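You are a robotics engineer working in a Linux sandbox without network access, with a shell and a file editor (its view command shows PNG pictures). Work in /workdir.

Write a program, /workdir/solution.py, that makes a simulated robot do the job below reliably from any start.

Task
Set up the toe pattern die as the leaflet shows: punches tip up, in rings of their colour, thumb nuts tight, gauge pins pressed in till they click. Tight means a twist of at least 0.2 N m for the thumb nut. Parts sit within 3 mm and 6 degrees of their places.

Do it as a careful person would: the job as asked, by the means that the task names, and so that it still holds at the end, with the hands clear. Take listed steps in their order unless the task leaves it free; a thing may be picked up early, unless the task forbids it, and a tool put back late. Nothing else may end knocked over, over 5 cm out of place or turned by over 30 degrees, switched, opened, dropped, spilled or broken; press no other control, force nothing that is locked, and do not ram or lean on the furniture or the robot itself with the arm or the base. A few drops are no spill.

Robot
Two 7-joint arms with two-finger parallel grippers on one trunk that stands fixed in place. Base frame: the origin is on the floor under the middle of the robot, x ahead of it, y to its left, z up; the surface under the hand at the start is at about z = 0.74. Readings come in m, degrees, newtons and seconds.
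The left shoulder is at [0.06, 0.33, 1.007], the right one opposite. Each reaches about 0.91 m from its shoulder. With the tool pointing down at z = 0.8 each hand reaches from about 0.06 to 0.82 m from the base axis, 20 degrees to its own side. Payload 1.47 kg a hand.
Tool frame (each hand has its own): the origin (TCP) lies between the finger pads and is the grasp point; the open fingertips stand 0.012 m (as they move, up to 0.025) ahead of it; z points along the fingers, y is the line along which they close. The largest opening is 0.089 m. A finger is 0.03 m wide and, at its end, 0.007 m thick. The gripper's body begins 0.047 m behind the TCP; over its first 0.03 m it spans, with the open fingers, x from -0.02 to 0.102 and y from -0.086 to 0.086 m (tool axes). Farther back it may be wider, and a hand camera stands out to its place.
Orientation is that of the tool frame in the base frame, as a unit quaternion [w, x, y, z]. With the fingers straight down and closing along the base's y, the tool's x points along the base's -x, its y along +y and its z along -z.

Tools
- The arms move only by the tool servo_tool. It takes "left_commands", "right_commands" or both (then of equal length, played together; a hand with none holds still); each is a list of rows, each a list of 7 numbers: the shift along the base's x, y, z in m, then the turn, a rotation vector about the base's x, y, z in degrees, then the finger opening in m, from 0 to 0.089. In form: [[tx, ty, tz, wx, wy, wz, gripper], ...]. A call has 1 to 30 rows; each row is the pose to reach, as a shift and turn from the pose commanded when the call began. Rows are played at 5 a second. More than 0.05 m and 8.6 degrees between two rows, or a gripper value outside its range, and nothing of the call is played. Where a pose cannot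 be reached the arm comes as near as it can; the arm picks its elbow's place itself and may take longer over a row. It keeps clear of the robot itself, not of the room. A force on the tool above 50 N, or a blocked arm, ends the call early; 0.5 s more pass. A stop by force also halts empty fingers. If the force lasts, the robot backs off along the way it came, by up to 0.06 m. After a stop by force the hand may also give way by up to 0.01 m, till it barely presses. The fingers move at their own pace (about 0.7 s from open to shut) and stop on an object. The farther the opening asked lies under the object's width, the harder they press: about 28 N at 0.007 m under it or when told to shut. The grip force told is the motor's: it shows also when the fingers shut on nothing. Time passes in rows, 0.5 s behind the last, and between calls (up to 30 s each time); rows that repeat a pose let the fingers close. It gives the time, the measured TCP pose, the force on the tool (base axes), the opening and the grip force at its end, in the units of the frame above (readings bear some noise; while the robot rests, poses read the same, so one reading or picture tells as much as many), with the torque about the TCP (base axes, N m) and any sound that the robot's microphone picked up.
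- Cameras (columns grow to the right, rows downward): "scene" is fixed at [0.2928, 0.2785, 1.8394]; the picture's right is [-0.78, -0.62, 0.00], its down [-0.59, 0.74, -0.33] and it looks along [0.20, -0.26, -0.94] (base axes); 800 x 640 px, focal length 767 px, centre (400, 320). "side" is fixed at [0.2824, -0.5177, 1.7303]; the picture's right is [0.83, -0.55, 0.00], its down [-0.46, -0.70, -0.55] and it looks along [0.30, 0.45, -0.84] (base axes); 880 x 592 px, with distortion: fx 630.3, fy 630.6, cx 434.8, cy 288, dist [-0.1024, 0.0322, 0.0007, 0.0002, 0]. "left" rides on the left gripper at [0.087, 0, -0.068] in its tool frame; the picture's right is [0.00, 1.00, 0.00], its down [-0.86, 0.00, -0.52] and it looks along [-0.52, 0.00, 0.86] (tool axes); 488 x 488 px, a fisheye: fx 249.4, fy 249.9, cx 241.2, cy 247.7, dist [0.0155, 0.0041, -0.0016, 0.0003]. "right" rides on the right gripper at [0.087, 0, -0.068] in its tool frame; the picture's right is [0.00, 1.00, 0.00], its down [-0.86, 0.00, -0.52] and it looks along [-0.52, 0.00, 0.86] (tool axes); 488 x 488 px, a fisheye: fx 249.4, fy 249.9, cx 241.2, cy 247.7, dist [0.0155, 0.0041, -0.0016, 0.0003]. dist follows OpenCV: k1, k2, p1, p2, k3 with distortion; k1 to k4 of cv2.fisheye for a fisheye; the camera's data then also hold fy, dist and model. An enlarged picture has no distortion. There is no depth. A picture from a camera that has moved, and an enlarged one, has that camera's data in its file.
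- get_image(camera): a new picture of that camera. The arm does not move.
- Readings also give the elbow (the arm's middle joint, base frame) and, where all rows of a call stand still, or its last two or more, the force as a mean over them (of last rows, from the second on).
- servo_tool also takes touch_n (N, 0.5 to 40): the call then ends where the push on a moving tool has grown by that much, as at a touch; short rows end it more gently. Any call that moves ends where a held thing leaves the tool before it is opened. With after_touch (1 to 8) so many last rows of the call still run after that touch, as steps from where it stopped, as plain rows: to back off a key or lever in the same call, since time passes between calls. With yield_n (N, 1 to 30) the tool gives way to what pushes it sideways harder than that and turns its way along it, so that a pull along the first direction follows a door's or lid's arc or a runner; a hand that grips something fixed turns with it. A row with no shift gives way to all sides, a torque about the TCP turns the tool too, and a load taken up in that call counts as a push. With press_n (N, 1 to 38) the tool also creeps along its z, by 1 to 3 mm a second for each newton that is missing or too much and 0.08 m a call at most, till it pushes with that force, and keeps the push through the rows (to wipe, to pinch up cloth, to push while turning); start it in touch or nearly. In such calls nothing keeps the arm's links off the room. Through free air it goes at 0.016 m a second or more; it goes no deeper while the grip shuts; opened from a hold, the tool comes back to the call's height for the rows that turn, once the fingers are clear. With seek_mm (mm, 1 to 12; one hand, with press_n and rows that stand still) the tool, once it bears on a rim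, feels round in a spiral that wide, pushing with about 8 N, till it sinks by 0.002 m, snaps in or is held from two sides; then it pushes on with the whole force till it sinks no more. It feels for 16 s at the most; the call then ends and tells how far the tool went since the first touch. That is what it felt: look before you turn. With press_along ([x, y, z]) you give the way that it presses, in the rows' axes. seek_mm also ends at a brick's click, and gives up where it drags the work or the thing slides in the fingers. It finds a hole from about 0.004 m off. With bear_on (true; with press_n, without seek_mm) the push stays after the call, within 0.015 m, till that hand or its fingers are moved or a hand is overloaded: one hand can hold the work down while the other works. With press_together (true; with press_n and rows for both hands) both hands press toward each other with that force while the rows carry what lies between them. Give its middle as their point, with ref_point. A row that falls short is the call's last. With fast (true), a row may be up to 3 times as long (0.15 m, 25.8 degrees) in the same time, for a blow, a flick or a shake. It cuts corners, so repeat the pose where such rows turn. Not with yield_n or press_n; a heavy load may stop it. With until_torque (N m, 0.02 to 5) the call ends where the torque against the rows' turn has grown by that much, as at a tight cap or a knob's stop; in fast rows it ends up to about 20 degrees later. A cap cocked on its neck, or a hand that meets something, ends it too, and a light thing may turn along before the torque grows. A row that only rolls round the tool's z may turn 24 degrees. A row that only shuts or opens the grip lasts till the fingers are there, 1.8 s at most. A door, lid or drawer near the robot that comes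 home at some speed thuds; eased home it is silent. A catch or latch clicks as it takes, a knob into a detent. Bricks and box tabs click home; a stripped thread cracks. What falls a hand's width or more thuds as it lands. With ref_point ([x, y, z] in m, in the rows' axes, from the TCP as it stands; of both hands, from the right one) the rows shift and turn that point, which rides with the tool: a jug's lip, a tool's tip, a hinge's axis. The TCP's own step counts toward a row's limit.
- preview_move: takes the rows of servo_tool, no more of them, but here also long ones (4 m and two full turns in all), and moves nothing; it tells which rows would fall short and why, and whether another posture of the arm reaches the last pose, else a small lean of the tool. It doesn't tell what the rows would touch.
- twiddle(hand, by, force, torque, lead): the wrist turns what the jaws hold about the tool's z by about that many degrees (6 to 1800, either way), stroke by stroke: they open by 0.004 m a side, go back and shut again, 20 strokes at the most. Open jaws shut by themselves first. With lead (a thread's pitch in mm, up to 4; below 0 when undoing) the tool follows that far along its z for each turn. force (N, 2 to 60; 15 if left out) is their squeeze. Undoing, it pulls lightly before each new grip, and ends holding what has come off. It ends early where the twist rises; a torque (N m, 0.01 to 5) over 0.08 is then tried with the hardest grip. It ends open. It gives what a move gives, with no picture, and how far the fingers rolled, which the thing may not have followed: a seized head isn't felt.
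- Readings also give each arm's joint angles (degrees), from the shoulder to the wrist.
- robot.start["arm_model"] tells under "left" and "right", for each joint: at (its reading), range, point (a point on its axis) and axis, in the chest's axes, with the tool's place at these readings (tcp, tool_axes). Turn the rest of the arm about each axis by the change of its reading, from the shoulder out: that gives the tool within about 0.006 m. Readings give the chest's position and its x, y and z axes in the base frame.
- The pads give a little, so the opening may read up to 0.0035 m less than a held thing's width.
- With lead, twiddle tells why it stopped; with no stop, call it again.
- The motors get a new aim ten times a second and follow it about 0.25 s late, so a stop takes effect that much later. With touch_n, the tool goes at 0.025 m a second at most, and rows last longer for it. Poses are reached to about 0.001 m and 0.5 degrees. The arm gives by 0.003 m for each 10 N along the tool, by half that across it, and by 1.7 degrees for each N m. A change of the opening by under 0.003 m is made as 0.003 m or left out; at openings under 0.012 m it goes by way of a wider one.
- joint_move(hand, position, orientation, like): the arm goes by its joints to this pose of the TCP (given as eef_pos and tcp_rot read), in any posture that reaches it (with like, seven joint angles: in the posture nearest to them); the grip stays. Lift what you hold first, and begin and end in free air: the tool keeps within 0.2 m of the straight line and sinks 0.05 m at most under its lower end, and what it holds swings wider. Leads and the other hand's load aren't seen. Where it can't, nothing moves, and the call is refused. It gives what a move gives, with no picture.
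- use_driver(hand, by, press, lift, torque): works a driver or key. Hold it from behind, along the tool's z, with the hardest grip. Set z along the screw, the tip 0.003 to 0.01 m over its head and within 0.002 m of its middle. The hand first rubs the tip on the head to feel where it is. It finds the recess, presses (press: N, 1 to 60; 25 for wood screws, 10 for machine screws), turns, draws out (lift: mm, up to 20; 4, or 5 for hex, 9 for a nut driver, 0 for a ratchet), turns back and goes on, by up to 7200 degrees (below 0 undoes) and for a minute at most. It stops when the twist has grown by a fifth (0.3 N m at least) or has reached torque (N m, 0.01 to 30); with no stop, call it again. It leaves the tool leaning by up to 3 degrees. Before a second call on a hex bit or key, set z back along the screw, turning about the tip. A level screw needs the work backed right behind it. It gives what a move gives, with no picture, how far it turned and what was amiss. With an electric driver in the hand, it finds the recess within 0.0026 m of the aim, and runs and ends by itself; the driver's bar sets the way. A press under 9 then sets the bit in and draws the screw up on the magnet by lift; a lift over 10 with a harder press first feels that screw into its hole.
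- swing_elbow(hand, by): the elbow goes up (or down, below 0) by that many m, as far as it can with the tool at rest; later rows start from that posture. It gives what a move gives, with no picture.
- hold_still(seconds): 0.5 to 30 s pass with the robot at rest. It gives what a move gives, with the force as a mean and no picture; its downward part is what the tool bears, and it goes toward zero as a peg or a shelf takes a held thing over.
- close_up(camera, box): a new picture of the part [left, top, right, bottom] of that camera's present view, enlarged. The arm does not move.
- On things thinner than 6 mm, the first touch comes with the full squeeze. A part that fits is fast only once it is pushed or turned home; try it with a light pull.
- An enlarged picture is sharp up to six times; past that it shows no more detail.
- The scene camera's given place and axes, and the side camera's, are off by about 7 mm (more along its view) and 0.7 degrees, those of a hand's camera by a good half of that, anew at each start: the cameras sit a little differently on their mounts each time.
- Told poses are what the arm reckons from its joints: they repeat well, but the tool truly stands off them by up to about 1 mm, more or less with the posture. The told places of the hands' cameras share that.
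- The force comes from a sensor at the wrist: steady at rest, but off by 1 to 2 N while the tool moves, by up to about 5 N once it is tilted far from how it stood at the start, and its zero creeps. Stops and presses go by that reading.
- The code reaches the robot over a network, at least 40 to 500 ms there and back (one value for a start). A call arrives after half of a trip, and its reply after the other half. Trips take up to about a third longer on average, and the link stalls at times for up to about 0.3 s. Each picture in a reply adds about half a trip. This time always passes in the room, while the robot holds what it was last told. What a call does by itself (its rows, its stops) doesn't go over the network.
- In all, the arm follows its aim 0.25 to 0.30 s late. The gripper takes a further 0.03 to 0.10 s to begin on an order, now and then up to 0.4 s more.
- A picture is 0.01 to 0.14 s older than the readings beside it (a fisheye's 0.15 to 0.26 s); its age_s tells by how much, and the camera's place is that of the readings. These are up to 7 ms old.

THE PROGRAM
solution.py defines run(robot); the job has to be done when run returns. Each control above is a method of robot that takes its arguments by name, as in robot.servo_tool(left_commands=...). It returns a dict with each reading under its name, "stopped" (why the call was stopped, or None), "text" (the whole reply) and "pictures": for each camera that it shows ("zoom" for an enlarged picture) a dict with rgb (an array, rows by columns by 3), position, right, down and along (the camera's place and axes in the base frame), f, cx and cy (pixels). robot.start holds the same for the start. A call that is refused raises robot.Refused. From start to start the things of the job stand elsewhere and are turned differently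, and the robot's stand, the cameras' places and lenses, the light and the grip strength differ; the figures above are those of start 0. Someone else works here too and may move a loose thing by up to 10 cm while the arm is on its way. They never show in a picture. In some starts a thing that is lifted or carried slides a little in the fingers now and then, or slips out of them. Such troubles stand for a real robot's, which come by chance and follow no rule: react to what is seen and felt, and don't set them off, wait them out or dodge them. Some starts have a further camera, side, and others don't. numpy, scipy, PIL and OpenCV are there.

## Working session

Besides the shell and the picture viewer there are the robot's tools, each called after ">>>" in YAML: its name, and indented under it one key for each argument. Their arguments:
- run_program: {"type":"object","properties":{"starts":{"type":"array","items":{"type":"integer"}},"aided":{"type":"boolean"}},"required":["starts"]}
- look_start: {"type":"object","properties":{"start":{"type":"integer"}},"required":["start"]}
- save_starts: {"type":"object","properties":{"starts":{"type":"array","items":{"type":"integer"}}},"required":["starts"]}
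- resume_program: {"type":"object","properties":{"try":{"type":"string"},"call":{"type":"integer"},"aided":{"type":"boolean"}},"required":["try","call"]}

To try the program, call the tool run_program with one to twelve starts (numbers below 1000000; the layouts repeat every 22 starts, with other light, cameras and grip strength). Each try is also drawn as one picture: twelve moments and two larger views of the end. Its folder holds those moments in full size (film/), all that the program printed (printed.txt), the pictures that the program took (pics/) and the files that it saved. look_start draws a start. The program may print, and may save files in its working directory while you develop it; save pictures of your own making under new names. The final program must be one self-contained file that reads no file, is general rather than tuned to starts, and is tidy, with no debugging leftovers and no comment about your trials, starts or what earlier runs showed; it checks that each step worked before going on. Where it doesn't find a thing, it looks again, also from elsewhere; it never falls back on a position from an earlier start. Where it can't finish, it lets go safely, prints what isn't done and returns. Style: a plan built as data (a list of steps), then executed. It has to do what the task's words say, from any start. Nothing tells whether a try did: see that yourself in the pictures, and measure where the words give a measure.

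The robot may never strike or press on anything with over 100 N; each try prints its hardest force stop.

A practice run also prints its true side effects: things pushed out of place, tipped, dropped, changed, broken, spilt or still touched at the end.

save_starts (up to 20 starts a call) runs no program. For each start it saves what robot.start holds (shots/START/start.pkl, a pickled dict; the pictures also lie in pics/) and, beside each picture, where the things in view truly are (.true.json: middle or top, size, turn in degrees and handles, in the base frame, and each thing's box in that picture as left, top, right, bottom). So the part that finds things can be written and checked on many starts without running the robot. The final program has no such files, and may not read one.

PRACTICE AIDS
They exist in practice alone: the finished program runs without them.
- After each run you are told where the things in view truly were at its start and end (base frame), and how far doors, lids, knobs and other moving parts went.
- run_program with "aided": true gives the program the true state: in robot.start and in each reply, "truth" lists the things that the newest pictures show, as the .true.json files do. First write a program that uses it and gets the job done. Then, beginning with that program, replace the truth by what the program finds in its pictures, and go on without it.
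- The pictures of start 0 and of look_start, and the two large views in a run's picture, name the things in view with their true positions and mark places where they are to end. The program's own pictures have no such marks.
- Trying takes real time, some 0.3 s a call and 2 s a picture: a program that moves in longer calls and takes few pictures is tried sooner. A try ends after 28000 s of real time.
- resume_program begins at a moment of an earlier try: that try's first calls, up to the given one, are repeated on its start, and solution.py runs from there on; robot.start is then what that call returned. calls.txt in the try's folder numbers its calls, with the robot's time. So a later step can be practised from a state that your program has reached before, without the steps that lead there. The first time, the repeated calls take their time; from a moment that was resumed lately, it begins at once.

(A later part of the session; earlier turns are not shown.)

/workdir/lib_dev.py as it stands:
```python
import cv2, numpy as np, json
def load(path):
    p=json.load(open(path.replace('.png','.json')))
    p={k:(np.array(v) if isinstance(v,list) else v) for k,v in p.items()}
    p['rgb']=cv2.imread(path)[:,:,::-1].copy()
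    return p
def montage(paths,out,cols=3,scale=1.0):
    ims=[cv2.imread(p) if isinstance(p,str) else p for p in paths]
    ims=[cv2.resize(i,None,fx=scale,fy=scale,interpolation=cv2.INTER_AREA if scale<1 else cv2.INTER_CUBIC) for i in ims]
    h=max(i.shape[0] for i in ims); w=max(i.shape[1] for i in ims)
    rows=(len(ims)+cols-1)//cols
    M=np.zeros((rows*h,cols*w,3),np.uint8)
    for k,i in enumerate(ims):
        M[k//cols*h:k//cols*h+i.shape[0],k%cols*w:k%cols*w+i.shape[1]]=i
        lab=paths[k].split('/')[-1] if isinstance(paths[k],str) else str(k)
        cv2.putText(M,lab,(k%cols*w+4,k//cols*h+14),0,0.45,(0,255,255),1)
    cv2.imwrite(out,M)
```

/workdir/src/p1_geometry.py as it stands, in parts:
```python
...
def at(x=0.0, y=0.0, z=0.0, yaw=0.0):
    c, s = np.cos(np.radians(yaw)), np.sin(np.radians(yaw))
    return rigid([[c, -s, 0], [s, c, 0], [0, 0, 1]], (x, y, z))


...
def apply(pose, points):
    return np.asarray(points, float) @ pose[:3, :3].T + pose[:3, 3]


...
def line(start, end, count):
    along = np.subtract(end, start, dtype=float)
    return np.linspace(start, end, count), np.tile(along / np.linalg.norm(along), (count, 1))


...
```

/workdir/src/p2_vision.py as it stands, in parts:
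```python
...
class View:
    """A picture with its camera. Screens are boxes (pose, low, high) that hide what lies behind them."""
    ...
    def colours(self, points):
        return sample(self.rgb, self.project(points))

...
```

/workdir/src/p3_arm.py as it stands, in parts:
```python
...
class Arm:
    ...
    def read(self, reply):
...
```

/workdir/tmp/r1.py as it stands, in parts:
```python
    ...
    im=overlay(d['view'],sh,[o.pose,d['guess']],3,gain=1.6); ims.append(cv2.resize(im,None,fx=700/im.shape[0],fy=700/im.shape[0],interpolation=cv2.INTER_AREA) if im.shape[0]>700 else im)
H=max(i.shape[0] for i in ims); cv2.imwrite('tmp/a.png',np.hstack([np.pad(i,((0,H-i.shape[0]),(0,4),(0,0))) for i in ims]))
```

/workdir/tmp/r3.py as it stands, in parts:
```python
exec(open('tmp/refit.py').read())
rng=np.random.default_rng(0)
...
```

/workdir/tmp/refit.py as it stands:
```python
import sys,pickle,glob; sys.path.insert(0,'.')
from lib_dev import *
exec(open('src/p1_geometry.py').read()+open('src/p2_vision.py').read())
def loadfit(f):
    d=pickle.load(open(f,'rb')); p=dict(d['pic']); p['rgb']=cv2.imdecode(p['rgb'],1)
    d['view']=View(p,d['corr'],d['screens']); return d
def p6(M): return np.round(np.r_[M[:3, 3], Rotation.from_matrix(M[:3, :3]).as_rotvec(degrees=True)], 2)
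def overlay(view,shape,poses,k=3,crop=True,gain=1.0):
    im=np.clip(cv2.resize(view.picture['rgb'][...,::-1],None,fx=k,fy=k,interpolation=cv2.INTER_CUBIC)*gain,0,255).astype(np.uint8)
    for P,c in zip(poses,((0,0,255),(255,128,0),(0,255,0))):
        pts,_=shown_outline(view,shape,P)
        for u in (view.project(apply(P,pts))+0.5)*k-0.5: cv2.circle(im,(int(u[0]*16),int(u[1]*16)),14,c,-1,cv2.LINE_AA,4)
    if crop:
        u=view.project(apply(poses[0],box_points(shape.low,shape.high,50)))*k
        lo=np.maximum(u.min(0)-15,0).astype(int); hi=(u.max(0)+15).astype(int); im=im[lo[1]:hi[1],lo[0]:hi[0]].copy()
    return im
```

>>> run_program:
  starts: [0]

```text
start 0: the program ran to its end; ended at 28 s after 12 calls; force stops 0; side effects: none; picture: runs/015_start0/film.png
truly, at the start (base frame, m): backing plate middle [0.619, 0.324, 0.762], turned -63.0 degrees; punch holder middle [0.699, 0.365, 0.769], turned -63.0 degrees; stripper plate middle [0.539, 0.283, 0.763], turned -63.0 degrees; large punch middle [0.57, -0.307, 0.765], turned -90.0 degrees; medium punch middle [0.53, -0.227, 0.765], turned -90.0 degrees; medium punch middle [0.57, -0.347, 0.765], turned -90.0 degrees; medium punch middle [0.61, -0.267, 0.765], turned -90.0 degrees; medium punch middle [0.53, -0.387, 0.765], turned -90.0 degrees; small punch middle [0.53, -0.267, 0.765], turned -90.0 degrees; small punch middle [0.53, -0.307, 0.765], turned -90.0 degrees; small punch middle [0.53, -0.347, 0.765], turned -90.0 degrees; small punch middle [0.57, -0.227, 0.765], turned -90.0 degrees; small punch middle [0.57, -0.267, 0.765], turned -90.0 degrees; small punch middle [0.57, -0.387, 0.765], turned -90.0 degrees; urethane spring middle [0.72, 0.017, 0.748],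 turned 61.0 degrees; urethane spring middle [0.685, -0.157, 0.748], turned 120.0 degrees
truly, at the end (base frame, m): backing plate middle [0.619, 0.324, 0.762], turned -63.0 degrees; punch holder middle [0.699, 0.365, 0.769], turned -63.0 degrees; stripper plate middle [0.539, 0.283, 0.763], turned -63.0 degrees; large punch middle [0.57, -0.307, 0.765], turned -90.0 degrees; medium punch middle [0.53, -0.227, 0.765], turned -90.0 degrees; medium punch middle [0.57, -0.347, 0.765], turned -90.0 degrees; medium punch middle [0.61, -0.267, 0.765], turned -90.0 degrees; medium punch middle [0.53, -0.387, 0.765], turned -90.0 degrees; small punch middle [0.53, -0.267, 0.765], turned -90.0 degrees; small punch middle [0.53, -0.307, 0.765], turned -90.0 degrees; small punch middle [0.53, -0.347, 0.765], turned -90.0 degrees; small punch middle [0.57, -0.227, 0.765], turned -90.0 degrees; small punch middle [0.57, -0.267, 0.765], turned -90.0 degrees; small punch middle [0.57, -0.387, 0.765], turned -90.0 degrees; urethane spring middle [0.72, 0.017, 0.748], turned 61.0 degrees; urethane spring middle [0.685, -0.157, 0.748], turned 120.0 degrees
False 746.8000000000001 stopped in row 22 (left hand): the force on the tool changed by as much as was asked; the commanded pose now lies on the row's line, as far along as the tool got
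```

```bash
cd /workdir; cat > tmp/r4.py <<'EOF'
exec(open('tmp/refit.py').read())
ims=[]; rack=at(619,324,760,27)
for k in range(3):
    v=View(pickle.load(open(f'runs/015_start0/v{k}.pkl','rb')))
    if k<2:
        xs=np.arange(170,-170,-.5); ys=np.arange(130,-130,-.5)
        P=apply(rack,np.stack([*np.meshgrid(xs,ys,indexing='ij'),np.zeros((len(xs),len(ys)))],-1))
        im=np.clip(v.colours(P)*1.3,0,255).astype(np.uint8)[...,::-1].copy()
        for y in range(-100,101,20): cv2.line(im,(int((130-y)*2),0),(int((130-y)*2),20),(0,0,255)); cv2.putText(im,str(y),(int((130-y)*2)-10,35),0,0.4,(0,0,255))
        for x in range(-160,161,20): cv2.putText(im,'-'+str(x),(0,int((170-x)*2)+4),0,0.4,(0,0,255))
    else: im=v.picture['rgb'][...,::-1].copy()
    ims.append(im)
montage(ims,'tmp/a.png',3)
EOF
python3 tmp/r4.py
```

```text
(no output)
```

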